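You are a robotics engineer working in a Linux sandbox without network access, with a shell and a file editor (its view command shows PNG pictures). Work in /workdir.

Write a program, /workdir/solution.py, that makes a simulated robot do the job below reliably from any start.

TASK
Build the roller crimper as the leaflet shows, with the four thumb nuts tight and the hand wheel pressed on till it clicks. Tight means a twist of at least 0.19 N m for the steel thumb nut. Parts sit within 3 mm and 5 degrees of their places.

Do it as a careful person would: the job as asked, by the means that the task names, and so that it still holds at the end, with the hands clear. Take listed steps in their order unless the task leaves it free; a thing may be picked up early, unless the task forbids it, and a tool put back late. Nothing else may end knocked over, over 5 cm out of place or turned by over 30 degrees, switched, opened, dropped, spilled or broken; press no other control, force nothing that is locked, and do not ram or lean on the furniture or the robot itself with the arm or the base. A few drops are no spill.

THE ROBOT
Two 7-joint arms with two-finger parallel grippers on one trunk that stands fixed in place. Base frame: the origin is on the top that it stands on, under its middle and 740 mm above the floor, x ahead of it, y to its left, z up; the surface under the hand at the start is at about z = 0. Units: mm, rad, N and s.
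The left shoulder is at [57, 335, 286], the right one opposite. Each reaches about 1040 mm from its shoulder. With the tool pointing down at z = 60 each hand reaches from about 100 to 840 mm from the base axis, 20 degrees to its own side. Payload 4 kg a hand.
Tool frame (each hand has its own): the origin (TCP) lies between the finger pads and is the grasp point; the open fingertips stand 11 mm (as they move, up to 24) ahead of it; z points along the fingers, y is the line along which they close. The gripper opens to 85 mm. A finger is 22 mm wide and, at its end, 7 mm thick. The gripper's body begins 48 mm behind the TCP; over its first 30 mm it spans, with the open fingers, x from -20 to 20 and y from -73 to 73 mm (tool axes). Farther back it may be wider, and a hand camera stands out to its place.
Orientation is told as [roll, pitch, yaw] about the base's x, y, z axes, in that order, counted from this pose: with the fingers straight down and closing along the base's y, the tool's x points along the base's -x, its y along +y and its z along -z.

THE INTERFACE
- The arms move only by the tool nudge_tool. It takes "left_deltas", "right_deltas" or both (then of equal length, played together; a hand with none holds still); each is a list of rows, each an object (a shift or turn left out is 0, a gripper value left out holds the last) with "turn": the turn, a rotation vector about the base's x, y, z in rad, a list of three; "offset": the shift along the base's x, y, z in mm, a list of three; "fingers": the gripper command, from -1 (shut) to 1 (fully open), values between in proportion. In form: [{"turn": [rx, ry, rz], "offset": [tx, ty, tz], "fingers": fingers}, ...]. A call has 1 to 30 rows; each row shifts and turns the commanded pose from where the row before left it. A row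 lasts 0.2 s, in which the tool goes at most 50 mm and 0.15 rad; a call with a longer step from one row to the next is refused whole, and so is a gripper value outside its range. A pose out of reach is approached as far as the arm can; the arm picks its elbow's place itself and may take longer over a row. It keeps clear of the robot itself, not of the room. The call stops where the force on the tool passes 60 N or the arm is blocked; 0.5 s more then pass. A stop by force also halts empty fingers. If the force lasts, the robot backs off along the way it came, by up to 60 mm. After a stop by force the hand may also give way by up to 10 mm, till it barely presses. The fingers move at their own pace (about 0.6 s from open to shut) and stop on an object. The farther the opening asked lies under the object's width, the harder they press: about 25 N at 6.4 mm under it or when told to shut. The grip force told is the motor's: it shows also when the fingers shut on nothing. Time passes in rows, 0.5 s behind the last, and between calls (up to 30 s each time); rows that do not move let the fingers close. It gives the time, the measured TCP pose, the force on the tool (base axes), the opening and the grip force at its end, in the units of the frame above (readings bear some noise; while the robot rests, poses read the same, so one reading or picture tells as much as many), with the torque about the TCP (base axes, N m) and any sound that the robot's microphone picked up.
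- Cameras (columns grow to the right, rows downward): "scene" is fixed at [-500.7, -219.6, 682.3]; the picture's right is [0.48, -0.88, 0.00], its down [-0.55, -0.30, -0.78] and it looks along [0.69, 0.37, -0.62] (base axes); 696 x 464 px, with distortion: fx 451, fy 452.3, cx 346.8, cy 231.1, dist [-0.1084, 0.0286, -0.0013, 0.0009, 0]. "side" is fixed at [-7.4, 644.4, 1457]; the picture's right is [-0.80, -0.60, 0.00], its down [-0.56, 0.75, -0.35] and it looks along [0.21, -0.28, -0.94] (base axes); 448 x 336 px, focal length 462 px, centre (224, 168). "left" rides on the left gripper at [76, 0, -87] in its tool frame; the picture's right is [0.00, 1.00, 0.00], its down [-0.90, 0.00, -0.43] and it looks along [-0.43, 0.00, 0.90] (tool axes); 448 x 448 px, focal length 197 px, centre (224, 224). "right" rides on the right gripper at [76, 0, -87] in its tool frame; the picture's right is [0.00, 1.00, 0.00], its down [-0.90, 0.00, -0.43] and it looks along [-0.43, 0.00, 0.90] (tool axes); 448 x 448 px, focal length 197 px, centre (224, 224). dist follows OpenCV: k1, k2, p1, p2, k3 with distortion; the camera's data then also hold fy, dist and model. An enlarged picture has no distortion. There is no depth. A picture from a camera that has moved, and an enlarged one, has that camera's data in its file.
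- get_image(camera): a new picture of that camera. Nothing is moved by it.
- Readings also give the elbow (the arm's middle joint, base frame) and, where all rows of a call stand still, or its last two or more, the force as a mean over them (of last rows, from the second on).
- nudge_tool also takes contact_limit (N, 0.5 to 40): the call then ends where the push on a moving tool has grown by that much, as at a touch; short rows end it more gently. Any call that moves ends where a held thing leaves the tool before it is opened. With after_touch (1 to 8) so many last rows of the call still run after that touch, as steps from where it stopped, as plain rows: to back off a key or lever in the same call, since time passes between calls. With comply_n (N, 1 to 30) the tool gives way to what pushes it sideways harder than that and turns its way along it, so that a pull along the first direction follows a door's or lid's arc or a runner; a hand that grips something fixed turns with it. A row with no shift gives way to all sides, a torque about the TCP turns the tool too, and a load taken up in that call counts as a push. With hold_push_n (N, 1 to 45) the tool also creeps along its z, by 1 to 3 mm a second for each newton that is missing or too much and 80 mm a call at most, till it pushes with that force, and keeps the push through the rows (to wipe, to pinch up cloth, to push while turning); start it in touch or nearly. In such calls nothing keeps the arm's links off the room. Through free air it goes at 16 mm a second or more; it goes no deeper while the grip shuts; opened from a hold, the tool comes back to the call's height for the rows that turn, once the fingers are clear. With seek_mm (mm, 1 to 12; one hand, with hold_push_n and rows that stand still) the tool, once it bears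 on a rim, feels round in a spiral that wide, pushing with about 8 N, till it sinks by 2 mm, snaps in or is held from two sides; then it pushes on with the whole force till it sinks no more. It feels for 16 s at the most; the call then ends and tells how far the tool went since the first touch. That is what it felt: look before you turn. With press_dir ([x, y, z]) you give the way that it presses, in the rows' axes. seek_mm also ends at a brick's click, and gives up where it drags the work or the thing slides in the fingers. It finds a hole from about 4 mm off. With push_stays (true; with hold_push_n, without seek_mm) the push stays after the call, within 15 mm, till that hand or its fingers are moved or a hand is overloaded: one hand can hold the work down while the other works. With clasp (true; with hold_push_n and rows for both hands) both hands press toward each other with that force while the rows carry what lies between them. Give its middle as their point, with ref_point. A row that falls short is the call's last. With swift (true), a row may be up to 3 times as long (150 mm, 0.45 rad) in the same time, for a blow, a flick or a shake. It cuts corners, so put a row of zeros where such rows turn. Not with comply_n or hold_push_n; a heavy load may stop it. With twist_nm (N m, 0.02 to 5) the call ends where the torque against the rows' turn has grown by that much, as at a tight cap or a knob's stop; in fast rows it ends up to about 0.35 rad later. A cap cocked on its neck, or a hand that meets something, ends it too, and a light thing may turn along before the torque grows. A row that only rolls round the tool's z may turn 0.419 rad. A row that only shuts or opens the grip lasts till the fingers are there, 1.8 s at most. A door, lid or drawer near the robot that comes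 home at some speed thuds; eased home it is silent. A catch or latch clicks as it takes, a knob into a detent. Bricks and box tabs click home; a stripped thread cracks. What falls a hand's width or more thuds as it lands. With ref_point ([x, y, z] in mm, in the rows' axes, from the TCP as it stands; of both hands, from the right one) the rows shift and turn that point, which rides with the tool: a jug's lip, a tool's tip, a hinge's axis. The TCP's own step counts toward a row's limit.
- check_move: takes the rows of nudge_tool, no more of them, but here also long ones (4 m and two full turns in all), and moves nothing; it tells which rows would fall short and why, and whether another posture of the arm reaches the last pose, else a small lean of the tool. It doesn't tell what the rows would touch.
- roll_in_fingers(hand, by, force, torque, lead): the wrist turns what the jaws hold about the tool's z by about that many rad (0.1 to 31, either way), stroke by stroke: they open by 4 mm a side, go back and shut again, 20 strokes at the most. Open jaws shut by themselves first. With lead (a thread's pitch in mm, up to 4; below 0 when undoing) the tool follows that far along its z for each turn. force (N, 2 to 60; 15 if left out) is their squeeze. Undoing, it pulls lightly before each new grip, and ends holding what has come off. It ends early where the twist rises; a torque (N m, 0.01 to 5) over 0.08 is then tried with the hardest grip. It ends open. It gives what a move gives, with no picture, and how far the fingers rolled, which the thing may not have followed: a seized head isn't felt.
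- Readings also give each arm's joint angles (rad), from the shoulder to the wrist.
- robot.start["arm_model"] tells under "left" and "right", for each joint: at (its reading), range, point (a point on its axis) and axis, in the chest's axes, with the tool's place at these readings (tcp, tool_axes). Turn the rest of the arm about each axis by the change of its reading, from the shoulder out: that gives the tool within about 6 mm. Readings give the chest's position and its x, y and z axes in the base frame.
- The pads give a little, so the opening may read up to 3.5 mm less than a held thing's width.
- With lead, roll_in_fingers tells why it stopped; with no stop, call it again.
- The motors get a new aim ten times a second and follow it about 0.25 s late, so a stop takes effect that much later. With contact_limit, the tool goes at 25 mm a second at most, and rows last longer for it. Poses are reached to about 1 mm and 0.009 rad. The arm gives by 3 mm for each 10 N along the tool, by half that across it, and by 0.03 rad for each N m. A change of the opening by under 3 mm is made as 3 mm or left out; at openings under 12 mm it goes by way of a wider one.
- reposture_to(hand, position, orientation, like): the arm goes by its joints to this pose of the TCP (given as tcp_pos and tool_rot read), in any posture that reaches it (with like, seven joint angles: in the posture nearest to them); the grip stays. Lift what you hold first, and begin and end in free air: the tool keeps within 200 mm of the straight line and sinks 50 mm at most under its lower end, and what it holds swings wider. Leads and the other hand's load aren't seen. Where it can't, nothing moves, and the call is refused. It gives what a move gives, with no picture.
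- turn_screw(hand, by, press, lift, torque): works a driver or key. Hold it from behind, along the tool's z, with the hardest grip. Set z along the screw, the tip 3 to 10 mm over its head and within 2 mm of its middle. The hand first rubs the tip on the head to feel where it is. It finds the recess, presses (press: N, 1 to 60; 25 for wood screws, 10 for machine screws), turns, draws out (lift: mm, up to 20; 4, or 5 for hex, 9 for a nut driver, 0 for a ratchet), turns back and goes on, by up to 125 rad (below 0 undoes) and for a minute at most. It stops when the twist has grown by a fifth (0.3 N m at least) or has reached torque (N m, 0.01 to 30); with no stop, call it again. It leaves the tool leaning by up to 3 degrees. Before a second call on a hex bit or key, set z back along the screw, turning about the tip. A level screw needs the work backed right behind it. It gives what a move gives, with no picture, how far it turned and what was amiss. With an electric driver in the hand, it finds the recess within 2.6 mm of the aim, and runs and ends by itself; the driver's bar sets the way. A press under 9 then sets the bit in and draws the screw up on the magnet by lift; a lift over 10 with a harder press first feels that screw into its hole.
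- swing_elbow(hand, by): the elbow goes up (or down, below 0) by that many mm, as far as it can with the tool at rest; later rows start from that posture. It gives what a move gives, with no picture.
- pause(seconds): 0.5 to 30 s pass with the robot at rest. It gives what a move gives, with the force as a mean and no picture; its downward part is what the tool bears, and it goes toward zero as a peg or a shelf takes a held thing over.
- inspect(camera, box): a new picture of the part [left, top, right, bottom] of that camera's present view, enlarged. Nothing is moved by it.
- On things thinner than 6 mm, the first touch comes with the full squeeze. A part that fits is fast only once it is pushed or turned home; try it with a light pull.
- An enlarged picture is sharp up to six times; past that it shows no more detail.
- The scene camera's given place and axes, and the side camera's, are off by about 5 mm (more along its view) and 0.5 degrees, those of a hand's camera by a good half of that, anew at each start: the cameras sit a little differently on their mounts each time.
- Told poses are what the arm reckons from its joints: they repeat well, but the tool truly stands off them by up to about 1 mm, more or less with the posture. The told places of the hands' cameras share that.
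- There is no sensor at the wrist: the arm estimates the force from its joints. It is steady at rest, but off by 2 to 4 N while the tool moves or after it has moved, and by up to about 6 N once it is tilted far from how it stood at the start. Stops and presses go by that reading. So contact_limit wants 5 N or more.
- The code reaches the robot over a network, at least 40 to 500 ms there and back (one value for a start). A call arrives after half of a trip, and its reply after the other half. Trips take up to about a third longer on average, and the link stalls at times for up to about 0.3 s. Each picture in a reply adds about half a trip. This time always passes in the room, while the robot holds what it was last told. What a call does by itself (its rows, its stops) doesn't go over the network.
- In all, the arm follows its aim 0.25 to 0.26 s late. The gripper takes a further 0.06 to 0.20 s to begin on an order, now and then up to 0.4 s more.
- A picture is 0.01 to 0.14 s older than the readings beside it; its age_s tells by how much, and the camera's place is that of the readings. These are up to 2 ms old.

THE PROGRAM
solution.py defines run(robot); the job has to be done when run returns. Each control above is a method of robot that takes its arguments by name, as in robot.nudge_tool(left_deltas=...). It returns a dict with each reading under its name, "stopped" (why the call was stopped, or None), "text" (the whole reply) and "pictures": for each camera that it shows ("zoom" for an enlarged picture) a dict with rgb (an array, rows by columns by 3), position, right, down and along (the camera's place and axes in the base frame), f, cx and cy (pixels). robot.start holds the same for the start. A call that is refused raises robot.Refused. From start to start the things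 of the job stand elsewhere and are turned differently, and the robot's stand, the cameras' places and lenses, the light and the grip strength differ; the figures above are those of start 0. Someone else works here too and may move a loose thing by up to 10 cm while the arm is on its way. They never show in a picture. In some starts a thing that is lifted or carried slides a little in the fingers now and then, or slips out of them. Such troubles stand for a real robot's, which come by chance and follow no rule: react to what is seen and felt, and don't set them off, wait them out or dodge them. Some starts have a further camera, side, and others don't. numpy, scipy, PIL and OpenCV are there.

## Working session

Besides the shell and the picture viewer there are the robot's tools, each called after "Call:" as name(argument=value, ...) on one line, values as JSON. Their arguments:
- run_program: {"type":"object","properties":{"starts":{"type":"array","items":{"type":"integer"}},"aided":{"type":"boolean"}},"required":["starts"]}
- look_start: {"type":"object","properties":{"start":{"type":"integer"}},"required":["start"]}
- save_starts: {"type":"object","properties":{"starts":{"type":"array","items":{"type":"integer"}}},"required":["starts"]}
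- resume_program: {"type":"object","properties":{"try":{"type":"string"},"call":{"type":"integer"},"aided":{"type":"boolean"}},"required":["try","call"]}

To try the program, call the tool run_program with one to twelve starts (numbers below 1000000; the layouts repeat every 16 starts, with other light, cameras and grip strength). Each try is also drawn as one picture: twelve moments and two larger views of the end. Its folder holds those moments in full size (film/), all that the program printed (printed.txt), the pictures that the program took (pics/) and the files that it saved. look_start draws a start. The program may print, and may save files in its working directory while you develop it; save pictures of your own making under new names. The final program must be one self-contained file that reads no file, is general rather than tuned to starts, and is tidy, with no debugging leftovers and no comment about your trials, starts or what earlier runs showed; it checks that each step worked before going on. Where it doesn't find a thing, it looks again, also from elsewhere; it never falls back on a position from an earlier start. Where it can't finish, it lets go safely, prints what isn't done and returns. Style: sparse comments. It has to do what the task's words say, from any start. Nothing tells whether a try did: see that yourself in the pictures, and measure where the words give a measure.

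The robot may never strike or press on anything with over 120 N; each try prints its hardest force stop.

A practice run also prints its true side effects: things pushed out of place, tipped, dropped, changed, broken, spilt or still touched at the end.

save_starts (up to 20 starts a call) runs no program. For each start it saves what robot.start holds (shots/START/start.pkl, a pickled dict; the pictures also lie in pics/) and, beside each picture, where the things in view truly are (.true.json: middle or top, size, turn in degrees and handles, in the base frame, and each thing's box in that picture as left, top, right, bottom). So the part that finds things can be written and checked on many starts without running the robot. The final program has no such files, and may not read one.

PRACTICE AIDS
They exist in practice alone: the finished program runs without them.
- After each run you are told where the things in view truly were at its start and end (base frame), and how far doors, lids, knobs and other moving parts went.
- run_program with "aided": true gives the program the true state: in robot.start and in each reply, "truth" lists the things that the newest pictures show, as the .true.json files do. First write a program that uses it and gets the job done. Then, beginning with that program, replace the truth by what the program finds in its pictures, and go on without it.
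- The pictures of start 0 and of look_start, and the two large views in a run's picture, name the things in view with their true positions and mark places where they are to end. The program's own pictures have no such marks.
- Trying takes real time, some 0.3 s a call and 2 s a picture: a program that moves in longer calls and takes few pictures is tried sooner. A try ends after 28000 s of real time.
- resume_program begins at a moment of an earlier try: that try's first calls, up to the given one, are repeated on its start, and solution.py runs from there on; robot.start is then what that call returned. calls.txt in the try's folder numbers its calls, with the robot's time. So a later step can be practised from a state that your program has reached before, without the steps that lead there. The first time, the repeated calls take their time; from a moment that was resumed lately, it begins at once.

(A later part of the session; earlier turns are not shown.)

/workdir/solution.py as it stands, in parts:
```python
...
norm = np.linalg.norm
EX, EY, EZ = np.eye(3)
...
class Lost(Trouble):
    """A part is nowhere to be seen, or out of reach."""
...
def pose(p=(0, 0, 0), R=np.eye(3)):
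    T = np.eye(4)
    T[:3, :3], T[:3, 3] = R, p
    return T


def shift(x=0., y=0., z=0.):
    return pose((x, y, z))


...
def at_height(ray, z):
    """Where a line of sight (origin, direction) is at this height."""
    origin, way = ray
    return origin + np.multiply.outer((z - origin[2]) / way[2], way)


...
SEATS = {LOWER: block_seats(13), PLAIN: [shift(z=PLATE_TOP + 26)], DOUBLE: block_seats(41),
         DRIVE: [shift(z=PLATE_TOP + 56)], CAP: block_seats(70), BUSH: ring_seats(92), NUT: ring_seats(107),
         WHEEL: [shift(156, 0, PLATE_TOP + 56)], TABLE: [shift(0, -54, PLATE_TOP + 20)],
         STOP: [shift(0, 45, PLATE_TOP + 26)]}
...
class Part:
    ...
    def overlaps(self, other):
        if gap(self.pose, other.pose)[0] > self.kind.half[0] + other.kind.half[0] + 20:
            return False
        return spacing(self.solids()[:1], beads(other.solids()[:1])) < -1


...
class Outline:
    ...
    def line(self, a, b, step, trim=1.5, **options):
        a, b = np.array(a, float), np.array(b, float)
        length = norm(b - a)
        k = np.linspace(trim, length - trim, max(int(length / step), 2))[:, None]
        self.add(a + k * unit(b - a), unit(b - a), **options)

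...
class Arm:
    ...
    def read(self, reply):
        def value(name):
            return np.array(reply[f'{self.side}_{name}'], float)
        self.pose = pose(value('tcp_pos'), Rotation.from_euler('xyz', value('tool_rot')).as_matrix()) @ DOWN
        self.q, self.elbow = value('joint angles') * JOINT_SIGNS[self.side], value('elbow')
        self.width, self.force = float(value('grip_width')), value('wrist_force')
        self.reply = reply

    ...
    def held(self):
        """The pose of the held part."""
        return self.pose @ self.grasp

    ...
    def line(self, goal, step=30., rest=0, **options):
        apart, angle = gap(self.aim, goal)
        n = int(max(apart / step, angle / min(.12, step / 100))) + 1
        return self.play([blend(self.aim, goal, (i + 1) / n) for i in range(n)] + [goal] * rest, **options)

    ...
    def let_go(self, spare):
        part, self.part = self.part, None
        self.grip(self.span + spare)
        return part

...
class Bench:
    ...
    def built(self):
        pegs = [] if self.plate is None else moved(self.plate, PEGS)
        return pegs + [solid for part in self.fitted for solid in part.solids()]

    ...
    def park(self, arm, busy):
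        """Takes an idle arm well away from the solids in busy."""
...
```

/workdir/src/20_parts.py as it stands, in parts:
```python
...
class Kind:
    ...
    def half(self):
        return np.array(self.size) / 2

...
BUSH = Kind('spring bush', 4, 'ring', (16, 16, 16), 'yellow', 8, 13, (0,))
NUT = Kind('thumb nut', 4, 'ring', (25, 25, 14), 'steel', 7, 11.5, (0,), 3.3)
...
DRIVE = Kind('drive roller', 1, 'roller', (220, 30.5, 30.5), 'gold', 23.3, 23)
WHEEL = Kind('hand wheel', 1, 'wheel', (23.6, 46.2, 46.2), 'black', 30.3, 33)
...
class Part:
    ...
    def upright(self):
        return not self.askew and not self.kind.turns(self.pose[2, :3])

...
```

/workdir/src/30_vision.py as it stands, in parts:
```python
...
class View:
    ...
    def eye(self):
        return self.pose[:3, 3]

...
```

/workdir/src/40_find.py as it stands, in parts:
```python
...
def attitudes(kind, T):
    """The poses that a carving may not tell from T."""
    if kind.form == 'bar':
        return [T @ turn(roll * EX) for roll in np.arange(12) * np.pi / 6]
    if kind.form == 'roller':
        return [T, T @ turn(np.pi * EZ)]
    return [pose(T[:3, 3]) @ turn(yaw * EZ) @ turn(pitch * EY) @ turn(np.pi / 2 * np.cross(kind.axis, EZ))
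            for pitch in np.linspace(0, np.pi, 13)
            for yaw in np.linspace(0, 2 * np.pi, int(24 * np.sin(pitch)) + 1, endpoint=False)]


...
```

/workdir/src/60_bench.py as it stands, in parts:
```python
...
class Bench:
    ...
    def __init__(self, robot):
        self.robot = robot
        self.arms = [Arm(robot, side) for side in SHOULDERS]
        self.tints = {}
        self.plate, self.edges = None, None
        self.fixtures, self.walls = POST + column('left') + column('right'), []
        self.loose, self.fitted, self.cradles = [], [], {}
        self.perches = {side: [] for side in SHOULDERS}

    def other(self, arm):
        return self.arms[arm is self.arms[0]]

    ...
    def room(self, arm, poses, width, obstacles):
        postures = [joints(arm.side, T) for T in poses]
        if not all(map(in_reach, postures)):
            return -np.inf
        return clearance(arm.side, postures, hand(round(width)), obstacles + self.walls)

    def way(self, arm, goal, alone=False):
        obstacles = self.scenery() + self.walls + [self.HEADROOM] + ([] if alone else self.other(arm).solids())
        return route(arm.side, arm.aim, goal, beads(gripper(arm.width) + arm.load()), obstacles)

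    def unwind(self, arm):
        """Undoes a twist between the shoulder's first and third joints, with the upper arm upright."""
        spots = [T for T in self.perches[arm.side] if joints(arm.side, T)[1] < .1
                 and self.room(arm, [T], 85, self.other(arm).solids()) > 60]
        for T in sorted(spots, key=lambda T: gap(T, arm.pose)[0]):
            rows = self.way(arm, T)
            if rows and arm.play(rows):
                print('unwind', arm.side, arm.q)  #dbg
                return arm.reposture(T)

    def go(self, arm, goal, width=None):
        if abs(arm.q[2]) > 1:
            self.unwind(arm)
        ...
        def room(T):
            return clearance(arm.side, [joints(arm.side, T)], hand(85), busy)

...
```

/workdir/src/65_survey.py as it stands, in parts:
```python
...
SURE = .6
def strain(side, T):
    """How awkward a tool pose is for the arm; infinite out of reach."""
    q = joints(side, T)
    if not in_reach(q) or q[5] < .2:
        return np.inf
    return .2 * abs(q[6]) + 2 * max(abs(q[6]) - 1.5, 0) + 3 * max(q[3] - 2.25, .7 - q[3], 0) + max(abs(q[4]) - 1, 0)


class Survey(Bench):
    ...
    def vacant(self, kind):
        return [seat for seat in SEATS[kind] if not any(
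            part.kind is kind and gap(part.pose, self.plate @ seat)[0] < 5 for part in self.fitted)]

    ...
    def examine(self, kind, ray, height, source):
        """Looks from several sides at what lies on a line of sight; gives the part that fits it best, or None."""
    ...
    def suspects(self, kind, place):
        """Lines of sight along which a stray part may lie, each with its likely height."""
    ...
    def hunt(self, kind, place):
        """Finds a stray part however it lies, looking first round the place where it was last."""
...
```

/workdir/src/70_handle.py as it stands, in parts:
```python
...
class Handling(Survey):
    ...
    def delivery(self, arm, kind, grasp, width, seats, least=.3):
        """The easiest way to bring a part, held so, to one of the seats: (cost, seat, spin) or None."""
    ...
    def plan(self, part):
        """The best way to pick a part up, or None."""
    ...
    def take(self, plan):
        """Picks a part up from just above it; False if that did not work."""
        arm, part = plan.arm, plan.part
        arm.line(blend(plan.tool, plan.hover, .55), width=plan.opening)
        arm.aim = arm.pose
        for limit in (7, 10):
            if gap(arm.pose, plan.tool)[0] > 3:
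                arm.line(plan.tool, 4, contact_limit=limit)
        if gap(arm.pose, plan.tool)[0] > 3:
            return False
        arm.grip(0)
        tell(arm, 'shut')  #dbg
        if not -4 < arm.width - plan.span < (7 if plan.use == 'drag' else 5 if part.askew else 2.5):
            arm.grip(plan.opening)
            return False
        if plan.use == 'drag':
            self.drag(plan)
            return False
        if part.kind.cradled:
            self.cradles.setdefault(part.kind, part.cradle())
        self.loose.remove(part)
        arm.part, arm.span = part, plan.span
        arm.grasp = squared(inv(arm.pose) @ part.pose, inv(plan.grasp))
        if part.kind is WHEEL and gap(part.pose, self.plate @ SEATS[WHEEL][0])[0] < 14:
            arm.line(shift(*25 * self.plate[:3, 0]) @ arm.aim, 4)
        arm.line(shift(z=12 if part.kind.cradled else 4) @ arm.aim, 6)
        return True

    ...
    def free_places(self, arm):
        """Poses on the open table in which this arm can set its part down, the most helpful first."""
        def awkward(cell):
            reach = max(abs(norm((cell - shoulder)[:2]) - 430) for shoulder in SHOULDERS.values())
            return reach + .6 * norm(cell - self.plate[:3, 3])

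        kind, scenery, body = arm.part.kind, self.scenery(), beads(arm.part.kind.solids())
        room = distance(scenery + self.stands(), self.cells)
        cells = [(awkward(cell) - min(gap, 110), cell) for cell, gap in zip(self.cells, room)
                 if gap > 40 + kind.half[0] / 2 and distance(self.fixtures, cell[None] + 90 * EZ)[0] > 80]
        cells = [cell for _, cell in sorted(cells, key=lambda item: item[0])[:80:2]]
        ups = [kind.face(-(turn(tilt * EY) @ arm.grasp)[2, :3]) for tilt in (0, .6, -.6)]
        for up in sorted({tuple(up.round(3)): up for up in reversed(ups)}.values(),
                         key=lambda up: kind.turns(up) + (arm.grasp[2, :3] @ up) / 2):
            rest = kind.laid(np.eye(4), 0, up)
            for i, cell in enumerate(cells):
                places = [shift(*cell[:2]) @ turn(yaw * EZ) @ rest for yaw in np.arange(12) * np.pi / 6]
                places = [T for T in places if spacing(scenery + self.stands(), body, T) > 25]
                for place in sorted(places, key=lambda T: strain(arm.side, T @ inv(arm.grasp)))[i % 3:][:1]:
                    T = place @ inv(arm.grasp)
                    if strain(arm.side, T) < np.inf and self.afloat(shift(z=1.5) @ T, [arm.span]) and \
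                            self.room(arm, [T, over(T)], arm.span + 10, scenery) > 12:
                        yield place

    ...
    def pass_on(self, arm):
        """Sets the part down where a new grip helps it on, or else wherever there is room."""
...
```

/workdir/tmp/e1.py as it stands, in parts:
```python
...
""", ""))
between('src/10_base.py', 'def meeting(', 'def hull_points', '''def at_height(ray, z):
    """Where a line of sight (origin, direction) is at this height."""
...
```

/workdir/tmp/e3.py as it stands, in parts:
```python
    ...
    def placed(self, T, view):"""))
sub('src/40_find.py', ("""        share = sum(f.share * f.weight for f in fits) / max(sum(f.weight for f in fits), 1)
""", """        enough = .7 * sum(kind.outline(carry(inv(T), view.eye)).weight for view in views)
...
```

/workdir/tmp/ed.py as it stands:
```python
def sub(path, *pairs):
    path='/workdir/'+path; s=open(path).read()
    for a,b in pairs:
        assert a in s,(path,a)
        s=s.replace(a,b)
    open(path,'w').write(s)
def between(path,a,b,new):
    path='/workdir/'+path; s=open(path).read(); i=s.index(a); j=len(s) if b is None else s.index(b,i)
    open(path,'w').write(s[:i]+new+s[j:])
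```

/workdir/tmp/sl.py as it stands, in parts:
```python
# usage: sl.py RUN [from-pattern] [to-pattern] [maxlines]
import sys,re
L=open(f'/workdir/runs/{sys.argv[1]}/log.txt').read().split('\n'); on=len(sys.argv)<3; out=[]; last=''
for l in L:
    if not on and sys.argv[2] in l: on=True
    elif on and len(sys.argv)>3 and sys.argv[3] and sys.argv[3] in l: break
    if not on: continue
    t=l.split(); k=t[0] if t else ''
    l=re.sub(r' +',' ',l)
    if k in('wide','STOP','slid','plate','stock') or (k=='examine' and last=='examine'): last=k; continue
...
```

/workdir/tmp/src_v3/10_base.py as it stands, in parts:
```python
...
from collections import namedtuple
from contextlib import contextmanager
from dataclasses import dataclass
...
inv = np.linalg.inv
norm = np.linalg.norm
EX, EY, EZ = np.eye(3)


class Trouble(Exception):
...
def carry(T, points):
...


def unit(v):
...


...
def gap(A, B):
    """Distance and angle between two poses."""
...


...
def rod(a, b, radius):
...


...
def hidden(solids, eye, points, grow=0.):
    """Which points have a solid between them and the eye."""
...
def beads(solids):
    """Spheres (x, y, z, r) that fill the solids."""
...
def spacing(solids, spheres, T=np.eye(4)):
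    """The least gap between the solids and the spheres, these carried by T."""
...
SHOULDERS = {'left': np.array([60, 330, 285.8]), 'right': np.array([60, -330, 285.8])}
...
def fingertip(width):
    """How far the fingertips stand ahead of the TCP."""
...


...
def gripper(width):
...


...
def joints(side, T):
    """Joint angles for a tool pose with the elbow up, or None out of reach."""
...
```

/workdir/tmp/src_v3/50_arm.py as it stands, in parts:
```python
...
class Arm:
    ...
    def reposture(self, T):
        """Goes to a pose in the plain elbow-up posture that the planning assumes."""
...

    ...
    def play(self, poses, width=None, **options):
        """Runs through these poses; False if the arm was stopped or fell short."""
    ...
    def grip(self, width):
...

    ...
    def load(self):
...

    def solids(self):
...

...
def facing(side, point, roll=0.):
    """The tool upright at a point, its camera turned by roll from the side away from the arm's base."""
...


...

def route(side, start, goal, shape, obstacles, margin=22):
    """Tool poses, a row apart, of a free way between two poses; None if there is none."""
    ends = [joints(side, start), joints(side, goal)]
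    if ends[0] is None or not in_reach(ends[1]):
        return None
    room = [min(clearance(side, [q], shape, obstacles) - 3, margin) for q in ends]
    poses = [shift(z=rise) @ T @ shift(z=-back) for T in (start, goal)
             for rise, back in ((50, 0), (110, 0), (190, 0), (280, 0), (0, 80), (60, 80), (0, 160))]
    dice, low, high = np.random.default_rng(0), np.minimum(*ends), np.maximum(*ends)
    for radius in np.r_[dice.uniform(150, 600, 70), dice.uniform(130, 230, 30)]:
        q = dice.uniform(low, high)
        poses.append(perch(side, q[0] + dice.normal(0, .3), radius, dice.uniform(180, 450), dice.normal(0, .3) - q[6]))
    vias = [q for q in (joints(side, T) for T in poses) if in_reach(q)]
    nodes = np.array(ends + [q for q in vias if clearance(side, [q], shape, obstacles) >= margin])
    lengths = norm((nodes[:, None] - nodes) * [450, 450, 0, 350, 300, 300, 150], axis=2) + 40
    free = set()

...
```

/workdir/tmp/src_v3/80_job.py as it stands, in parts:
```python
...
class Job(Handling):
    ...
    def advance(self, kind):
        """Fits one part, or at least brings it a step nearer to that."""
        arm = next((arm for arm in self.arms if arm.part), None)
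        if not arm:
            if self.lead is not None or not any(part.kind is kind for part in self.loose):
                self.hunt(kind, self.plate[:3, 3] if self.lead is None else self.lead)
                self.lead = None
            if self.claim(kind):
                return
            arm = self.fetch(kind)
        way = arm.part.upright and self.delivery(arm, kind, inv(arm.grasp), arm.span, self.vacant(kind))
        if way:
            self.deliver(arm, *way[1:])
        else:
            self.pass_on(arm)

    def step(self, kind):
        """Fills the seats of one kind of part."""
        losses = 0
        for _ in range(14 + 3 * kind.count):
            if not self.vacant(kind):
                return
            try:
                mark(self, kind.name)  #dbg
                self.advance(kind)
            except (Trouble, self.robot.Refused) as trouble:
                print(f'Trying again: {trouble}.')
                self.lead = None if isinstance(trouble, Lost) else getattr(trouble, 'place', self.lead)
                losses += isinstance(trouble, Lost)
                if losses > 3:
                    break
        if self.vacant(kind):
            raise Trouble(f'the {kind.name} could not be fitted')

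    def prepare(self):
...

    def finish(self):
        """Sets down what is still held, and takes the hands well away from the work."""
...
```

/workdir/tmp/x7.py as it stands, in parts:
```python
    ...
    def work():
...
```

```bash
cd /workdir && python3 - <<'E'
exec(open('/workdir/tmp/ed.py').read())
between('src/65_survey.py',"    def hunt(",None,'''    def hunt(self, kind, place):
        """Finds a stray part however it lies, looking first round the place where it was last."""
        found, tried, enough = [], [], .5 if kind.form == 'roller' else SURE
        for ray, height in self.suspects(kind, place):
            point = at_height(ray, height)
            if sum(norm(point - other) < 20 + .2 * kind.size[0] for other in tried) < 2:
                tried.append(point)
                part = self.examine(kind, ray, height, place)
                if part and part.score > .4 and (part.score < SURE or norm((part.pose[:3, 3] - point)[:2]) > 70):
                    part = self.examine(kind, (part.pose[:3, 3], EZ), part.pose[2, 3], place) or part
                found += filter(None, [part])
                if len(tried) > 11 or any(part.score > enough for part in found):
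                    break
        best = max(found, key=lambda part: part.score, default=None)
        if not best or best.score < .35:
            raise Lost(f'the {kind.name} is not found')
        best.score = 1. if best.score > enough else .5
        self.loose = [part for part in self.loose
                      if not (part.overlaps(best) and (part.kind is kind or part.score < SURE))] + [best]
''')
between('src/80_job.py',"    def finish(",None,'''    def finish(self):
        """Sets down what is still held, and takes the hands well away from the work."""
        for arm in self.arms:
            if arm.part:
                with self.despite_trouble():
                    self.pass_on(arm)
            if arm.part:
                with self.despite_trouble():
                    self.release_below(arm)
            if self.plate is not None:
                with self.despite_trouble():
                    self.park(arm, self.built())

    @contextmanager
    def despite_trouble(self):
        try:
            yield
        except (Trouble, self.robot.Refused) as trouble:
            print(f'While finishing: {trouble}.')


def run(robot):
    job = Job(robot)
    try:
        job.prepare()
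        for kind in SEATS:
            job.step(kind)
        print('The roller crimper is built.')
    except (Trouble, robot.Refused) as trouble:
        undone = [kind.name for kind in SEATS if job.plate is None or job.vacant(kind)]
        print(f'Stopped: {trouble}. Not fitted: {", ".join(undone)}.')
    job.finish()
''')
open('src/70_handle.py','a').write('''
    def release_below(self, arm):
        """Lowers the part till it touches whatever is under it, and leaves it there."""
        above = arm.aim
        arm.line(shift(z=-arm.held[2, 3]) @ above, 4, contact_limit=8)
        arm.let_go(12)
        arm.line(above)
''')
E
cat > final.sh <<'E'
#!/bin/bash
# the program without its development lines
cd /workdir; cat src/*.py | grep -v '#dbg' > solution.py; python3 -c "compile(open('solution.py').read(),'s','exec')" && wc -l solution.py
E
chmod +x final.sh; ./final.sh; awk 'length>120{print FILENAME": "FNR": "length}' solution.py | wc -l; for f in src/*.py; do grep -nv '#dbg' $f | awk -v f=$f '{l=$0; sub(/^[0-9]+:/,"",l); if (length(l)>120) print f":"$0}'; done; python3 tmp/undef.py; python3 -m pyflakes solution.py 2>&1 | head
```

```text
2099 solution.py
7
src/65_survey.py:125:            for azimuth, tilt, sight, more in itertools.product(np.arange(12) * np.pi / 6, (0, .35, -.35), sights, (0, 80)):
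src/65_survey.py:132:                    options.append((cost + 10 * hidden(blind, eye, core).mean() + 10 * lost.mean(), T, unit(eye - point)))
src/70_handle.py:59:                options.append((cost + (strain(arm.side, facing(arm.side, T[:3, 3])) if kind is NUT else 0), seat, spin, T))
src/70_handle.py:72:            if self.room(arm, [plan.hover], plan.span + 14, rigid) > 14 and spacing(rigid, body, shift(*plan.back)) > 12:
src/70_handle.py:87:        return .3 * max(16 - room - spare / 2, 0) + .5 * max(14 - self.room(arm, poses, plan.span, self.fixtures), 0) + \
src/70_handle.py:123:            yaws = {WHEEL: np.arange(0, 2 * np.pi, .07), DRIVE: np.r_[yaws, yaws + np.pi], NUT: [0], BUSH: [0]}.get(kind, yaws)
src/80_job.py:71:            grip = target @ shift(z=max(rise - rolled / (2 * np.pi), 0) + NUT.half[2] - NUT.bite + fingertip(NUT.size[0]))
undefined {}
unused {'run': 2089, '_': 1180}
python3.13: No module named pyflakes
```

```bash
cd /workdir && python3 - <<'E'
exec(open('/workdir/tmp/ed.py').read())
sub('src/65_survey.py',
("""            for azimuth, tilt, sight, more in itertools.product(np.arange(12) * np.pi / 6, (0, .35, -.35), sights, (0, 80)):
""","""            for azimuth, tilt, sight, more in itertools.product(CLOCK, (0, .35, -.35), sights, (0, 80)):
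"""),
("""                    options.append((cost + 10 * hidden(blind, eye, core).mean() + 10 * lost.mean(), T, unit(eye - point)))
""","""                    cost += 10 * hidden(blind, eye, core).mean() + 10 * lost.mean()
                    options.append((cost, T, unit(eye - point)))
"""))
sub('src/70_handle.py',
("""                options.append((cost + (strain(arm.side, facing(arm.side, T[:3, 3])) if kind is NUT else 0), seat, spin, T))
""","""                cost += strain(arm.side, facing(arm.side, T[:3, 3])) if kind is NUT else 0
                options.append((cost, seat, spin, T))
"""),
("""            if self.room(arm, [plan.hover], plan.span + 14, rigid) > 14 and spacing(rigid, body, shift(*plan.back)) > 12:
""","""            if self.room(arm, [plan.hover], plan.span + 14, rigid) > 14 and \\
                    spacing(rigid, body, shift(*plan.back)) > 12:
"""),
("""        return .3 * max(16 - room - spare / 2, 0) + .5 * max(14 - self.room(arm, poses, plan.span, self.fixtures), 0) + \\
            .12 * max(70 - self.room(arm, [plan.tool, plan.hover], 40, [rod(shoulder, shoulder + 400 * EZ, 55)]), 0)
""","""        to_fixtures = self.room(arm, poses, plan.span, self.fixtures)
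        to_other_arm = self.room(arm, [plan.tool, plan.hover], 40, [rod(shoulder, shoulder + 400 * EZ, 55)])
        return .3 * max(16 - room - spare / 2, 0) + .5 * max(14 - to_fixtures, 0) + .12 * max(70 - to_other_arm, 0)
"""),
("""            yaws = {WHEEL: np.arange(0, 2 * np.pi, .07), DRIVE: np.r_[yaws, yaws + np.pi], NUT: [0], BUSH: [0]}.get(kind, yaws)
""","""            special = {WHEEL: np.arange(0, 2 * np.pi, .07), DRIVE: np.r_[yaws, yaws + np.pi], NUT: [0], BUSH: [0]}
            yaws = special.get(kind, yaws)
"""),
("for yaw in np.arange(12) * np.pi / 6]","for yaw in CLOCK]"))
sub('src/40_find.py',("for roll in np.arange(12) * np.pi / 6]","for roll in CLOCK]"))
sub('src/10_base.py',("EX, EY, EZ = np.eye(3)\n","EX, EY, EZ = np.eye(3)\nCLOCK = np.arange(12) * np.pi / 6\n"))
sub('src/80_job.py',
("""            grip = target @ shift(z=max(rise - rolled / (2 * np.pi), 0) + NUT.half[2] - NUT.bite + fingertip(NUT.size[0]))
            arm.line(facing(arm.side, grip[:3, 3], -1.3))
""","""            top = max(rise - rolled / (2 * np.pi), 0) + NUT.half[2]
            arm.line(facing(arm.side, carry(target, (0, 0, top - NUT.bite + fingertip(NUT.size[0]))), -1.3))
"""))
E
./final.sh && python3 tmp/undef.py && ./build.sh tmp/dbg.py tmp/x5.py
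```

```text
2105 solution.py
undefined {}
unused {'run': 2095, '_': 1181}
2195 solution.py
```

Call:
run_program(starts=[48,51,55,56,57,61])

```text
start 48: the program ran to its end; ended at 2067 s after 622 calls; force stops 0; side effects: none; picture: runs/035_start48/film.png
truly, at the start (base frame, mm): lower bearing block middle [84.0, 67.0, 13.0], turned 91.0 degrees; lower bearing block middle [289.0, -310.0, 13.0], turned -86.0 degrees; plain roller middle [482.0, 266.0, 23.0], turned -135.0 degrees; double bearing block middle [210.0, -29.0, 15.0], turned -49.0 degrees; double bearing block middle [181.0, 153.0, 15.0], turned 70.0 degrees; drive roller middle [585.0, 280.0, 23.0], turned -133.0 degrees; bearing cap middle [484.0, 67.0, 14.0], turned 143.0 degrees; bearing cap middle [56.0, -150.0, 14.0], turned -1.0 degrees; spring bush middle [22.0, 163.0, 8.0], turned -7.0 degrees; spring bush middle [37.0, -245.0, 8.0], turned 126.0 degrees; spring bush middle [-53.0, -183.0, 8.0], turned -48.0 degrees; spring bush middle [95.0, -37.0, 8.0], turned -28.0 degrees; feed table middle [475.0, 499.0, 20.0], turned -133.0 degrees; depth stop middle [732.0, 396.0, 26.0], turned 54.0 degrees; steel thumb nut middle [-96.0, 0.0, 7.0], turned -41.0 degrees; steel thumb nut middle [-72.0, 105.0, 7.0], turned -161.0 degrees
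truly, at the end (base frame, mm): lower bearing block middle [452.0, 215.0, 23.0], turned -135.0 degrees; lower bearing block middle [280.0, 42.0, 23.0], turned 45.0 degrees; plain roller middle [364.0, 128.0, 36.0], turned -45.0 degrees; double bearing block middle [280.0, 42.0, 51.0], turned 45.0 degrees; double bearing block middle [452.0, 215.0, 51.0], turned 45.0 degrees; drive roller middle [359.0, 121.0, 66.0], turned 135.0 degrees; bearing cap middle [279.0, 42.0, 80.0], turned -135.0 degrees; bearing cap middle [452.0, 215.0, 80.0], turned 45.0 degrees; spring bush middle [469.0, 197.0, 102.0], turned -122.0 degrees; spring bush middle [262.0, 61.0, 102.0], turned 11.0 degrees; spring bush middle [297.0, 25.0, 102.0], turned 38.0 degrees; spring bush middle [434.0, 233.0, 102.0], turned 16.0 degrees; feed table middle [328.0, 167.0, 30.0], turned -135.0 degrees; depth stop middle [398.0, 97.0, 36.0], turned 45.0 degrees; steel thumb nut middle [470.0, 197.0, 117.0], turned 128.0 degrees; steel thumb nut middle [262.0, 60.0, 117.0], turned -169.0 degrees
Trying again: the thumb nut could not be picked up where it lay.
DONE

start 51: the program ran to its end; ended at 1834 s after 477 calls; force stops 0; side effects: none; picture: runs/035_start51/film.png
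truly, at the start (base frame, mm): lower bearing block middle [163.0, -280.0, 13.0], turned 25.0 degrees; lower bearing block middle [113.0, -30.0, 13.0], turned -93.0 degrees; plain roller middle [266.0, 344.0, 23.0], turned -98.0 degrees; double bearing block middle [105.0, 144.0, 15.0], turned -138.0 degrees; double bearing block middle [386.0, -286.0, 15.0], turned -32.0 degrees; drive roller middle [318.0, 417.0, 23.0], turned -93.0 degrees; bearing cap middle [133.0, -181.0, 14.0], turned -69.0 degrees; bearing cap middle [544.0, -116.0, 14.0], turned -123.0 degrees; spring bush middle [291.0, -79.0, 8.0], turned 105.0 degrees; spring bush middle [245.0, -69.0, 8.0], turned -33.0 degrees; spring bush middle [460.0, -164.0, 8.0], turned 16.0 degrees; feed table middle [211.0, 633.0, 20.0], turned -177.0 degrees; depth stop middle [113.0, 496.0, 26.0], turned -2.0 degrees; steel thumb nut middle [36.0, -177.0, 7.0], turned 112.0 degrees; steel thumb nut middle [342.0, -65.0, 7.0], turned -98.0 degrees; steel thumb nut middle [283.0, -287.0, 7.0], turned -108.0 degrees
truly, at the end (base frame, mm): lower bearing block middle [268.0, 273.0, 23.0], turned 90.0 degrees; lower bearing block middle [268.0, 28.0, 23.0], turned -90.0 degrees; plain roller middle [268.0, 153.0, 36.0], turned 180.0 degrees; double bearing block middle [268.0, 273.0, 51.0], turned 90.0 degrees; double bearing block middle [268.0, 27.0, 51.0], turned -90.0 degrees; drive roller middle [268.0, 140.0, 66.0], turned 180.0 degrees; bearing cap middle [268.0, 28.0, 80.0], turned -90.0 degrees; bearing cap middle [268.0, 273.0, 80.0], turned 90.0 degrees; spring bush middle [292.0, 28.0, 102.0], turned 114.0 degrees; spring bush middle [243.0, 272.0, 102.0], turned -2.0 degrees; spring bush middle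 [293.0, 272.0, 102.0], turned 173.0 degrees; spring bush middle [243.0, 28.0, 102.0], turned 8.0 degrees; feed table middle [214.0, 150.0, 30.0], turned 90.0 degrees; depth stop middle [313.0, 150.0, 36.0], turned -90.0 degrees; steel thumb nut middle [293.0, 272.0, 117.0], turned -119.0 degrees; steel thumb nut middle [243.0, 272.0, 117.0], turned -100.0 degrees
DONE

start 55: the program ran to its end; ended at 1767 s after 428 calls; force stops 0; side effects: none; picture: runs/035_start55/film.png
truly, at the start (base frame, mm): lower bearing block middle [219.0, 0.0, 13.0], turned -171.0 degrees; lower bearing block middle [132.0, 245.0, 13.0], turned 138.0 degrees; plain roller middle [309.0, 393.0, 23.0], turned -90.0 degrees; double bearing block middle [440.0, 149.0, 15.0], turned 151.0 degrees; double bearing block middle [4.0, -113.0, 15.0], turned -152.0 degrees; drive roller middle [366.0, 460.0, 23.0], turned -93.0 degrees; bearing cap middle [174.0, -328.0, 14.0], turned -142.0 degrees; bearing cap middle [227.0, -96.0, 14.0], turned -19.0 degrees; spring bush middle [531.0, -59.0, 8.0], turned 161.0 degrees; spring bush middle [434.0, 346.0, 8.0], turned -32.0 degrees; spring bush middle [372.0, -72.0, 8.0], turned 175.0 degrees; spring bush middle [475.0, -80.0, 8.0], turned -10.0 degrees; feed table middle [343.0, 540.0, 20.0], turned -13.0 degrees; depth stop middle [336.0, 650.0, 26.0], turned -148.0 degrees; steel thumb nut middle [438.0, 73.0, 7.0], turned 95.0 degrees; steel thumb nut middle [234.0, -370.0, 7.0], turned 69.0 degrees
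truly, at the end (base frame, mm): lower bearing block middle [319.0, 78.0, 23.0], turned -90.0 degrees; lower bearing block middle [318.0, 322.0, 23.0], turned 90.0 degrees; plain roller middle [318.0, 200.0, 36.0], turned -180.0 degrees; double bearing block middle [319.0, 78.0, 51.0], turned 90.0 degrees; double bearing block middle [317.0, 322.0, 51.0], turned -90.0 degrees; drive roller middle [318.0, 190.0, 66.0], turned -180.0 degrees; bearing cap middle [318.0, 322.0, 80.0], turned -90.0 degrees; bearing cap middle [318.0, 78.0, 80.0], turned 90.0 degrees; spring bush middle [293.0, 322.0, 102.0], turned 132.0 degrees; spring bush middle [293.0, 78.0, 102.0], turned -81.0 degrees; spring bush middle [343.0, 78.0, 102.0], turned -175.0 degrees; feed table middle [264.0, 200.0, 30.0], turned -90.0 degrees; depth stop middle [363.0, 199.0, 36.0], turned 90.0 degrees; steel thumb nut middle [343.0, 78.0, 117.0], turned 84.0 degrees; steel thumb nut middle [343.0, 322.0, 117.0], turned 158.0 degrees; steel thumb nut middle [293.0, 322.0, 117.0], turned 146.0 degrees
DONE

start 56: the program ran to its end; ended at 468 s after 132 calls; force stops 0; side effects: crimp lower1 is still touched; picture: runs/035_start56/film.png
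truly, at the start (base frame, mm): lower bearing block middle [82.0, -123.0, 13.0], turned -118.0 degrees; lower bearing block middle [340.0, -191.0, 13.0], turned 153.0 degrees; plain roller middle [209.0, 98.0, 23.0], turned -83.0 degrees; double bearing block middle [156.0, -601.0, 15.0], turned -85.0 degrees; double bearing block middle [318.0, -322.0, 15.0], turned -133.0 degrees; drive roller middle [261.0, 190.0, 23.0], turned -93.0 degrees; bearing cap middle [428.0, -576.0, 14.0], turned -82.0 degrees; bearing cap middle [326.0, -508.0, 14.0], turned 31.0 degrees; spring bush middle [388.0, -345.0, 8.0], turned -14.0 degrees; spring bush middle [97.0, -534.0, 8.0], turned -24.0 degrees; spring bush middle [-66.0, -371.0, 8.0], turned -91.0 degrees; spring bush middle [358.0, -427.0, 8.0], turned 16.0 degrees; feed table middle [224.0, 258.0, 20.0], turned -179.0 degrees; depth stop middle [201.0, 392.0, 26.0], turned -178.0 degrees; steel thumb nut middle [160.0, -421.0, 7.0], turned -138.0 degrees; steel thumb nut middle [96.0, -247.0, 7.0], turned -127.0 degrees
truly, at the end (base frame, mm): lower bearing block middle [218.0, 22.0, 23.0], turned -90.0 degrees; lower bearing block middle [-192.0, -210.0, 315.0], turned -116.0 degrees; plain roller middle [209.0, 98.0, 23.0], turned -83.0 degrees; double bearing block middle [156.0, -601.0, 15.0], turned -85.0 degrees; double bearing block middle [318.0, -322.0, 15.0], turned -133.0 degrees; drive roller middle [261.0, 190.0, 23.0], turned -93.0 degrees; bearing cap middle [428.0, -576.0, 14.0], turned -82.0 degrees; bearing cap middle [326.0, -508.0, 14.0], turned 31.0 degrees; spring bush middle [388.0, -345.0, 8.0], turned -14.0 degrees; spring bush middle [97.0, -534.0, 8.0], turned -24.0 degrees; spring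 bush middle [-66.0, -371.0, 8.0], turned -91.0 degrees; spring bush middle [358.0, -427.0, 8.0], turned 16.0 degrees; feed table middle [224.0, 258.0, 20.0], turned -179.0 degrees; depth stop middle [201.0, 392.0, 26.0], turned -178.0 degrees; steel thumb nut middle [160.0, -421.0, 7.0], turned -138.0 degrees; steel thumb nut middle [96.0, -247.0, 7.0], turned -127.0 degrees
Trying again: the lower bearing block slipped out of the fingers.
Trying again: it found no way there; nothing moved.
Trying again: it found no way there; nothing moved.
Trying again: it found no way there; nothing moved.
FAILED Trouble('the lower bearing block could not be fitted')

start 57: the program ran to its end; ended at 1796 s after 459 calls; force stops 0; side effects: none; picture: runs/035_start57/film.png
truly, at the start (base frame, mm): lower bearing block middle [297.0, -382.0, 13.0], turned -154.0 degrees; lower bearing block middle [445.0, -266.0, 13.0], turned -140.0 degrees; plain roller middle [288.0, 351.0, 23.0], turned -94.0 degrees; double bearing block middle [219.0, 12.0, 15.0], turned -104.0 degrees; double bearing block middle [484.0, 77.0, 15.0], turned 164.0 degrees; drive roller middle [388.0, 421.0, 23.0], turned -90.0 degrees; bearing cap middle [192.0, -219.0, 14.0], turned -8.0 degrees; bearing cap middle [313.0, -169.0, 14.0], turned 117.0 degrees; spring bush middle [341.0, -100.0, 8.0], turned 47.0 degrees; spring bush middle [291.0, -78.0, 8.0], turned -3.0 degrees; spring bush middle [627.0, -204.0, 8.0], turned -126.0 degrees; spring bush middle [388.0, -344.0, 8.0], turned -166.0 degrees; feed table middle [495.0, 480.0, 20.0], turned -4.0 degrees; depth stop middle [522.0, 601.0, 26.0], turned 6.0 degrees; steel thumb nut middle [164.0, -322.0, 7.0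], turned 81.0 degrees; steel thumb nut middle [336.0, -39.0, 7.0], turned 159.0 degrees
truly, at the end (base frame, mm): lower bearing block middle [368.0, 272.0, 23.0], turned -90.0 degrees; lower bearing block middle [368.0, 28.0, 23.0], turned -90.0 degrees; plain roller middle [368.0, 149.0, 36.0], turned -180.0 degrees; double bearing block middle [368.0, 272.0, 51.0], turned -90.0 degrees; double bearing block middle [368.0, 28.0, 51.0], turned 90.0 degrees; drive roller middle [368.0, 139.0, 66.0], turned -180.0 degrees; bearing cap middle [368.0, 272.0, 80.0], turned 90.0 degrees; bearing cap middle [368.0, 28.0, 80.0], turned 90.0 degrees; spring bush middle [393.0, 28.0, 102.0], turned 59.0 degrees; spring bush middle [393.0, 272.0, 102.0], turned 71.0 degrees; spring bush middle [343.0, 271.0, 102.0], turned -116.0 degrees; spring bush middle [343.0, 28.0, 102.0], turned -114.0 degrees; feed table middle [313.0, 150.0, 30.0], turned -90.0 degrees; depth stop middle [413.0, 151.0, 36.0], turned -90.0 degrees; steel thumb nut middle [393.0, 28.0, 117.0], turned -34.0 degrees; steel thumb nut middle [342.0, 272.0, 117.0], turned 164.0 degrees
Trying again: the thumb nut slipped out of the fingers.
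DONE

start 61: the program ran to its end; ended at 1896 s after 537 calls; force stops 0; side effects: none; picture: runs/035_start61/film.png
truly, at the start (base frame, mm): lower bearing block middle [165.0, 293.0, 13.0], turned 150.0 degrees; lower bearing block middle [233.0, 5.0, 13.0], turned -114.0 degrees; plain roller middle [333.0, 414.0, 23.0], turned -90.0 degrees; double bearing block middle [247.0, -178.0, 15.0], turned -146.0 degrees; double bearing block middle [181.0, 91.0, 15.0], turned -116.0 degrees; drive roller middle [249.0, 491.0, 23.0], turned -97.0 degrees; bearing cap middle [15.0, -109.0, 14.0], turned 58.0 degrees; bearing cap middle [95.0, -145.0, 14.0], turned -43.0 degrees; spring bush middle [367.0, -91.0, 8.0], turned 33.0 degrees; spring bush middle [353.0, -47.0, 8.0], turned -68.0 degrees; spring bush middle [421.0, 54.0, 8.0], turned 144.0 degrees; spring bush middle [382.0, -299.0, 8.0], turned 34.0 degrees; feed table middle [175.0, 572.0, 20.0], turned 178.0 degrees; depth stop middle [440.0, 626.0, 26.0], turned 161.0 degrees; steel thumb nut middle [414.0, -226.0, 7.0], turned -179.0 degrees; steel thumb nut middle [360.0, 1.0, 7.0], turned 117.0 degrees
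truly, at the end (base frame, mm): lower bearing block middle [318.0, 323.0, 23.0], turned -90.0 degrees; lower bearing block middle [318.0, 78.0, 23.0], turned -90.0 degrees; plain roller middle [318.0, 200.0, 36.0], turned 180.0 degrees; double bearing block middle [318.0, 78.0, 51.0], turned -90.0 degrees; double bearing block middle [318.0, 323.0, 51.0], turned -90.0 degrees; drive roller middle [318.0, 190.0, 66.0], turned -180.0 degrees; bearing cap middle [318.0, 78.0, 80.0], turned 90.0 degrees; bearing cap middle [317.0, 322.0, 80.0], turned -90.0 degrees; spring bush middle [343.0, 322.0, 102.0], turned 83.0 degrees; spring bush middle [343.0, 79.0, 102.0], turned -58.0 degrees; spring bush middle [293.0, 78.0, 102.0], turned 156.0 degrees; spring bush middle [292.0, 322.0, 102.0], turned 104.0 degrees; feed table middle [264.0, 201.0, 30.0], turned 90.0 degrees; depth stop middle [363.0, 200.0, 36.0], turned 90.0 degrees; steel thumb nut middle [342.0, 322.0, 117.0], turned -150.0 degrees; steel thumb nut middle [343.0, 78.0, 117.0], turned 103.0 degrees
Trying again: the lower bearing block slipped out of the fingers.
Trying again: the thumb nut slipped out of the fingers.
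DONE
```

```bash
cd /workdir; python3 tmp/sl.py 035_start56 "## lower" "" 70; tail -5 runs/035_start56/calls.txt | cut -c1-300; grep -n "reposture" runs/035_start56/calls.txt | cut -c1-330 | head
```

```text
## lower bearing block call 28 t 80.9
plan lower bearing block left [ 337. -192. 13.] 0.4 0.0 40.0 lift True [ 0. 0. 25.]
 fitted 4 0.97 0.92 [ 2.22 2.71 -0. ]
 shut 93.4 z 37.2 F [-0.1 0.3 0.7] w 17.9 
Trying again: the lower bearing block slipped out of the fingers.
## lower bearing block call 35 t 95.8
 overview 5 [[320.0, -175.0]]
 examine 9 lower bearing block 0.86 [0.96 0.55 0.55] [ 319.41 -173.14 8.96] [ 0. -1. -0.] 
plan lower bearing block left [ 319. -173. 9.] 6.94 0.0 34.0 lift False [ 0. -21. 0.]
 fitted 12 0.86 [] [ 0.43 0.1 -0. ]
 shut 120.7 z 29.4 F [-0.1 -0.3 -0.7] w 26.0 
pass on [-197.48 29.93 9. ] [ 0. -1. 0.]
 set down 0.1 136.6 z 29.5 F [ 0.3 -0.9 2.4] w 26.0 
## lower bearing block call 57 t 139.2
plan lower bearing block left [-197. 30. 9.] 6.32 0.45 85 turn True [ 0. -12. 6.]
 fitted 13 0.97 [] [-1.56 1.19 -0. ]
 shut 151.4 z 22.1 F [-0.6 0.3 0.4] w 70.0 
pass on [-196.99 -220.07 13. ] [0. 0. 1.]
unwind right [-0.41 -0.48 -1.13 1.84 -0.43 1.53 0.63]
 set down 1.1 176.8 z 19.4 F [ 2.5 -0.3 3.6] w 70.0 
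## lower bearing block call 73 t 179.7
plan lower bearing block left [ 84. -122. 13.] 0.44 0.0 40.0 lift True [ 0. 0. 25.]
 fitted 14 0.96 0.76 [-2.58 0.22 -0. ]
 shut 194.8 z 37.8 F [0.3 2.4 0.4] w 17.9 
 in hand 15 0.78 [ 0.23 -1.05 -1.07] [-1.94 2.8 -6.55]
 insert 0.0 0.0 left [ 0.31 0.16 -0.27] 208.7 z 48.6 F [ 1.1 -1.8 2.2] w 17.9 
 confirm 18 0.68 [-0.44 -0.24 -1.04] [ 4.38 -9.65 5.62]
## lower bearing block call 90 t 211.8
plan lower bearing block right [-197. -220. 13.] 6.66 0.0 40.0 lift False [ 0. 0. 25.]
 fitted 19 0.96 0.8 [-0.76 -0.72 -0. ]
 shut 236.6 z 38.1 F [ 2.4 -1.5 0.5] w 17.9 
pass on [-197.14 -145.07 13. ] [0. 0. 1.]
unwind right [ 0.79 0.13 2. 1.8 -0.12 1.39 0.12]
Trying again: it found no way there; nothing moved.
## lower bearing block call 102 t 255.6
pass on [-197.14 -145.07 13. ] [0. 0. 1.]
unwind right [ 0.78 0.13 2. 1.8 -0.12 1.39 0.12]
Trying again: it found no way there; nothing moved.
## lower bearing block call 104 t 269.8
pass on [-197.14 -145.07 13. ] [0. 0. 1.]
unwind right [ 0.78 0.13 2. 1.8 -0.12 1.39 0.12]
Trying again: it found no way there; nothing moved.
## lower bearing block call 106 t 284.1
pass on [-197.14 -145.07 13. ] [0. 0. 1.]
unwind right [ 0.78 0.13 2. 1.8 -0.12 1.39 0.12]
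Trying again: it found no way there; nothing moved.
## lower bearing block call 108 t 299.2
pass on [-197.14 -145.07 13. ] [0. 0. 1.]
unwind right [ 0.78 0.13 2. 1.8 -0.12 1.39 0.12]
Trying again: it found no way there; nothing moved.
## lower bearing block call 110 t 314.1
pass on [-197.14 -145.07 13. ] [0. 0. 1.]
unwind right [ 0.78 0.13 2. 1.8 -0.12 1.39 0.12]
Trying again: it found no way there; nothing moved.
## lower bearing block call 112 t 329.5
pass on [-197.14 -145.07 13. ] [0. 0. 1.]
unwind right [ 0.78 0.13 2. 1.8 -0.12 1.39 0.12]
Trying again: it found no way there; nothing moved.
## lower bearing block call 114 t 345.0
pass on [-197.14 -145.07 13. ] [0. 0. 1.]
unwind right [ 0.78 0.13 2. 1.8 -0.12 1.39 0.12]
Trying again: it found no way there; nothing moved.
## lower bearing block call 116 t 359.7
pass on [-197.14 -145.07 13. ] [0. 0. 1.]
unwind right [ 0.78 0.13 2. 1.8 -0.12 1.39 0.12]
Trying again: it found no way there; nothing moved.
## lower bearing block call 118 t 374.4
pass on [-197.14 -145.07 13. ] [0. 0. 1.]
unwind right [ 0.78 0.13 2. 1.8 -0.12 1.39 0.12]
Trying again: it found no way there; nothing moved.
112 416.3 s nudge_tool
113 429.7 s nudge_tool
114 442.8 s nudge_tool
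115 454.8 s nudge_tool
116 467.5 s nudge_tool
2:2 8.4 s reposture_to
4:4 17.1 s reposture_to
22:22 69.5 s reposture_to
67:67 163.8 s reposture_to
```

View /workdir/runs/035_start56/film.png

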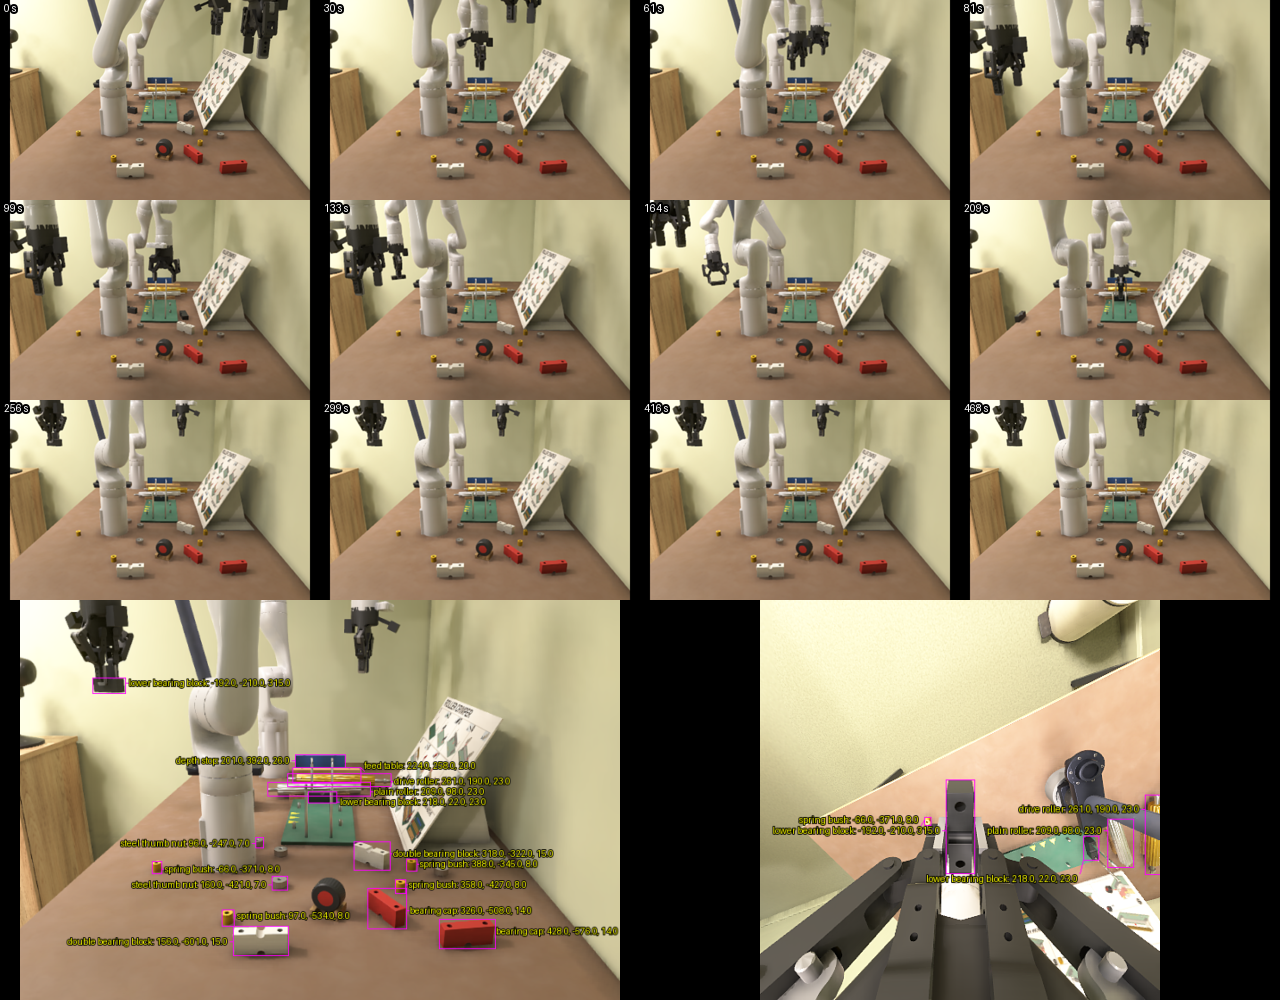

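```bash
cd /workdir && python3 - <<'E'
exec(open('/workdir/tmp/ed.py').read())
between('src/60_bench.py',"    def unwind(","    def go(",'''    def unwind(self, arm):
        """Undoes a twist between the shoulder's first and third joints, with the upper arm upright."""
        spots = [T for T in self.perches[arm.side] if joints(arm.side, T)[1] < .1 and abs(joints(arm.side, T)[0]) < 1.7
                 and self.room(arm, [T], 85, self.other(arm).solids()) > 60]
        for T in sorted(spots, key=lambda T: gap(T, arm.pose)[0])[:6:2]:
            rows = self.way(arm, T)
            if rows and arm.play(rows):
                print('unwind', arm.side, arm.q)  #dbg
                with suppress(self.robot.Refused):
                    return arm.reposture(T)

''')
sub('src/10_base.py',("from contextlib import contextmanager","from contextlib import contextmanager, suppress"))
sub('src/60_bench.py',
("beads(gripper(arm.width) + arm.load()), obstacles)","beads(gripper(arm.width) + arm.load()), obstacles, self.setbacks)"),
("        self.perches = {side: [] for side in SHOULDERS}\n","        self.perches = {side: [] for side in SHOULDERS}\n        self.setbacks = 0\n"))
sub('src/50_arm.py',
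("def route(side, start, goal, shape, obstacles, margin=22):","def route(side, start, goal, shape, obstacles, seed, margin=22):"),
("np.random.default_rng(0), np.minimum","np.random.default_rng(seed), np.minimum"))
sub('src/70_handle.py',
("return reach + .6 * norm(cell - self.plate[:3, 3])","return reach + .6 * norm(cell - self.plate[:3, 3]) + 2 * max(-cell[0], 0)"),
("        arm.part, arm.span = part, plan.span\n","        arm.part, arm.span, self.setbacks = part, plan.span, 0\n"))
sub('src/80_job.py',
("        way = arm.part.upright and self.delivery(arm, kind, inv(arm.grasp), arm.span, self.vacant(kind))\n",
 "        promising = arm.part.upright and self.setbacks < 2\n        way = promising and self.delivery(arm, kind, inv(arm.grasp), arm.span, self.vacant(kind))\n"),
("                losses += isinstance(trouble, Lost)\n","                self.setbacks += 1\n                losses += isinstance(trouble, Lost)\n"))
E
for s in 48 51 55 57 61; do echo "== $s"; grep -E "Trying|held up|unwind|pass on|claim|seek|wiggle" runs/035_start$s/log.txt | cut -c1-110 | head -14; done
```

```text
== 48
pass on [279.08 260.07  13.  ] [0. 0. 1.]
     seek [-0.19 -0.38 15.97] 177.8 err [0. 0. 0.] [0. 0. 0.] z 65.1 F [1.2 1.5 0.7] w 18.1  ['the right tool 
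     seek [-0.77 -0.11 -0.54] 241.0 err [0. 0. 0.] [ 0. -0.  0.] z 78.8 F [1.1 0.9 1. ] w 18.1 stopped in row 
Trying again: the thumb nut could not be picked up where it lay.
unwind right [ 2.7  -0.08 -0.28  1.83 -0.02  1.39  0.03]
unwind left [-0.65 -0.44 -1.16  1.8  -0.4   1.53  0.65]
pass on [169.97 -57.1    7.  ] [0. 0. 1.]
== 51
pass on [-62.19 129.68  13.  ] [0. 0. 1.]
     seek [-2.22  0.34 -1.57] 353.6 err [0. 0. 0.] [-0. -0.  0.] z 82.6 F [-3.7 -0.7 -2.8] w 29.2 stopped in r
unwind left [ 0.89 -0.11 -1.04  1.8  -0.09  1.4   0.17]
pass on [262.79 -95.35  26.  ] [0. 0. 1.]
== 55
     seek [ 0.94  0.28 -1.15] 169.4 err [0. 0. 0.] [ 0.  0. -0.] z 50.0 F [2.  1.  2.1] w 17.9 stopped in row 
== 57
     seek [-0.05  0.38 16.5 ] 110.2 err [0. 0. 0.] [0. 0. 0.] z 64.6 F [-1.4 -0.9  2.3] w 17.9  
     seek [ 0.11 -0.09 -0.44] 219.2 err [0. 0. 0.] [-0. -0. -0.] z 77.7 F [-0.3  1.3  1.1] w 17.9 stopped in r
     seek [ 0.07  0.45 40.57] 329.8 err [0. 0. 0.] [ 0. -0.  0.] z 149.6 F [-5.5 -2.8  9.6] w 17.9  ['the righ
     seek [ 6.27  1.46 55.57] 352.6 err [0. 0. 0.] [-0.  0.  0.] z 164.6 F [-2.6  1.5  7.1] w 17.9  ['the righ
     seek [-0.94  0.48 -0.73] 366.4 err [0. 0. 0.] [ 0. -0.  0.] z 108.3 F [ 0.2 -0.5  1.4] w 17.9 stopped in 
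Trying again: the thumb nut slipped out of the fingers.
== 61
pass on [237.94 -19.17  13.  ] [0. 0. 1.]
Trying again: the lower bearing block slipped out of the fingers.
pass on [287.94 -19.2   13.  ] [0. 0. 1.]
     seek [-0.53 -0.35 15.46] 290.8 err [0. 0. 0.] [-0. -0.  0.] z 64.4 F [ 0.5 -1.7  0.2] w 18.0  ['the left 
     seek [ 0.27  0.14 -1.04] 365.1 err [0. 0. 0.] [ 0. -0.  0.] z 78.1 F [-2.8  1.9  8.3] w 18.0  ['the left 
     seek [ 4.11  0.64 -0.42] 427.8 err [0. 0. 0.] [ 0. -0. -0.] z 83.4 F [ 0.8  0.  -0.9] w 28.8 stopped in r
     seek [ 1.03 -0.19  1.15] 486.8 err [0. 0. 0.] [-0.  0.  0.] z 113.1 F [1.2 0.1 1.6] w 18.0 stopped in row
Trying again: the thumb nut slipped out of the fingers.
pass on [337.95   5.77  12.5 ] [-0.98  0.2   0.  ]
pass on [212.93 -44.16   7.  ] [0. 0. 1.]
unwind left [ 1.49 -0.21 -1.2   1.79 -0.2   1.42  0.32]
```

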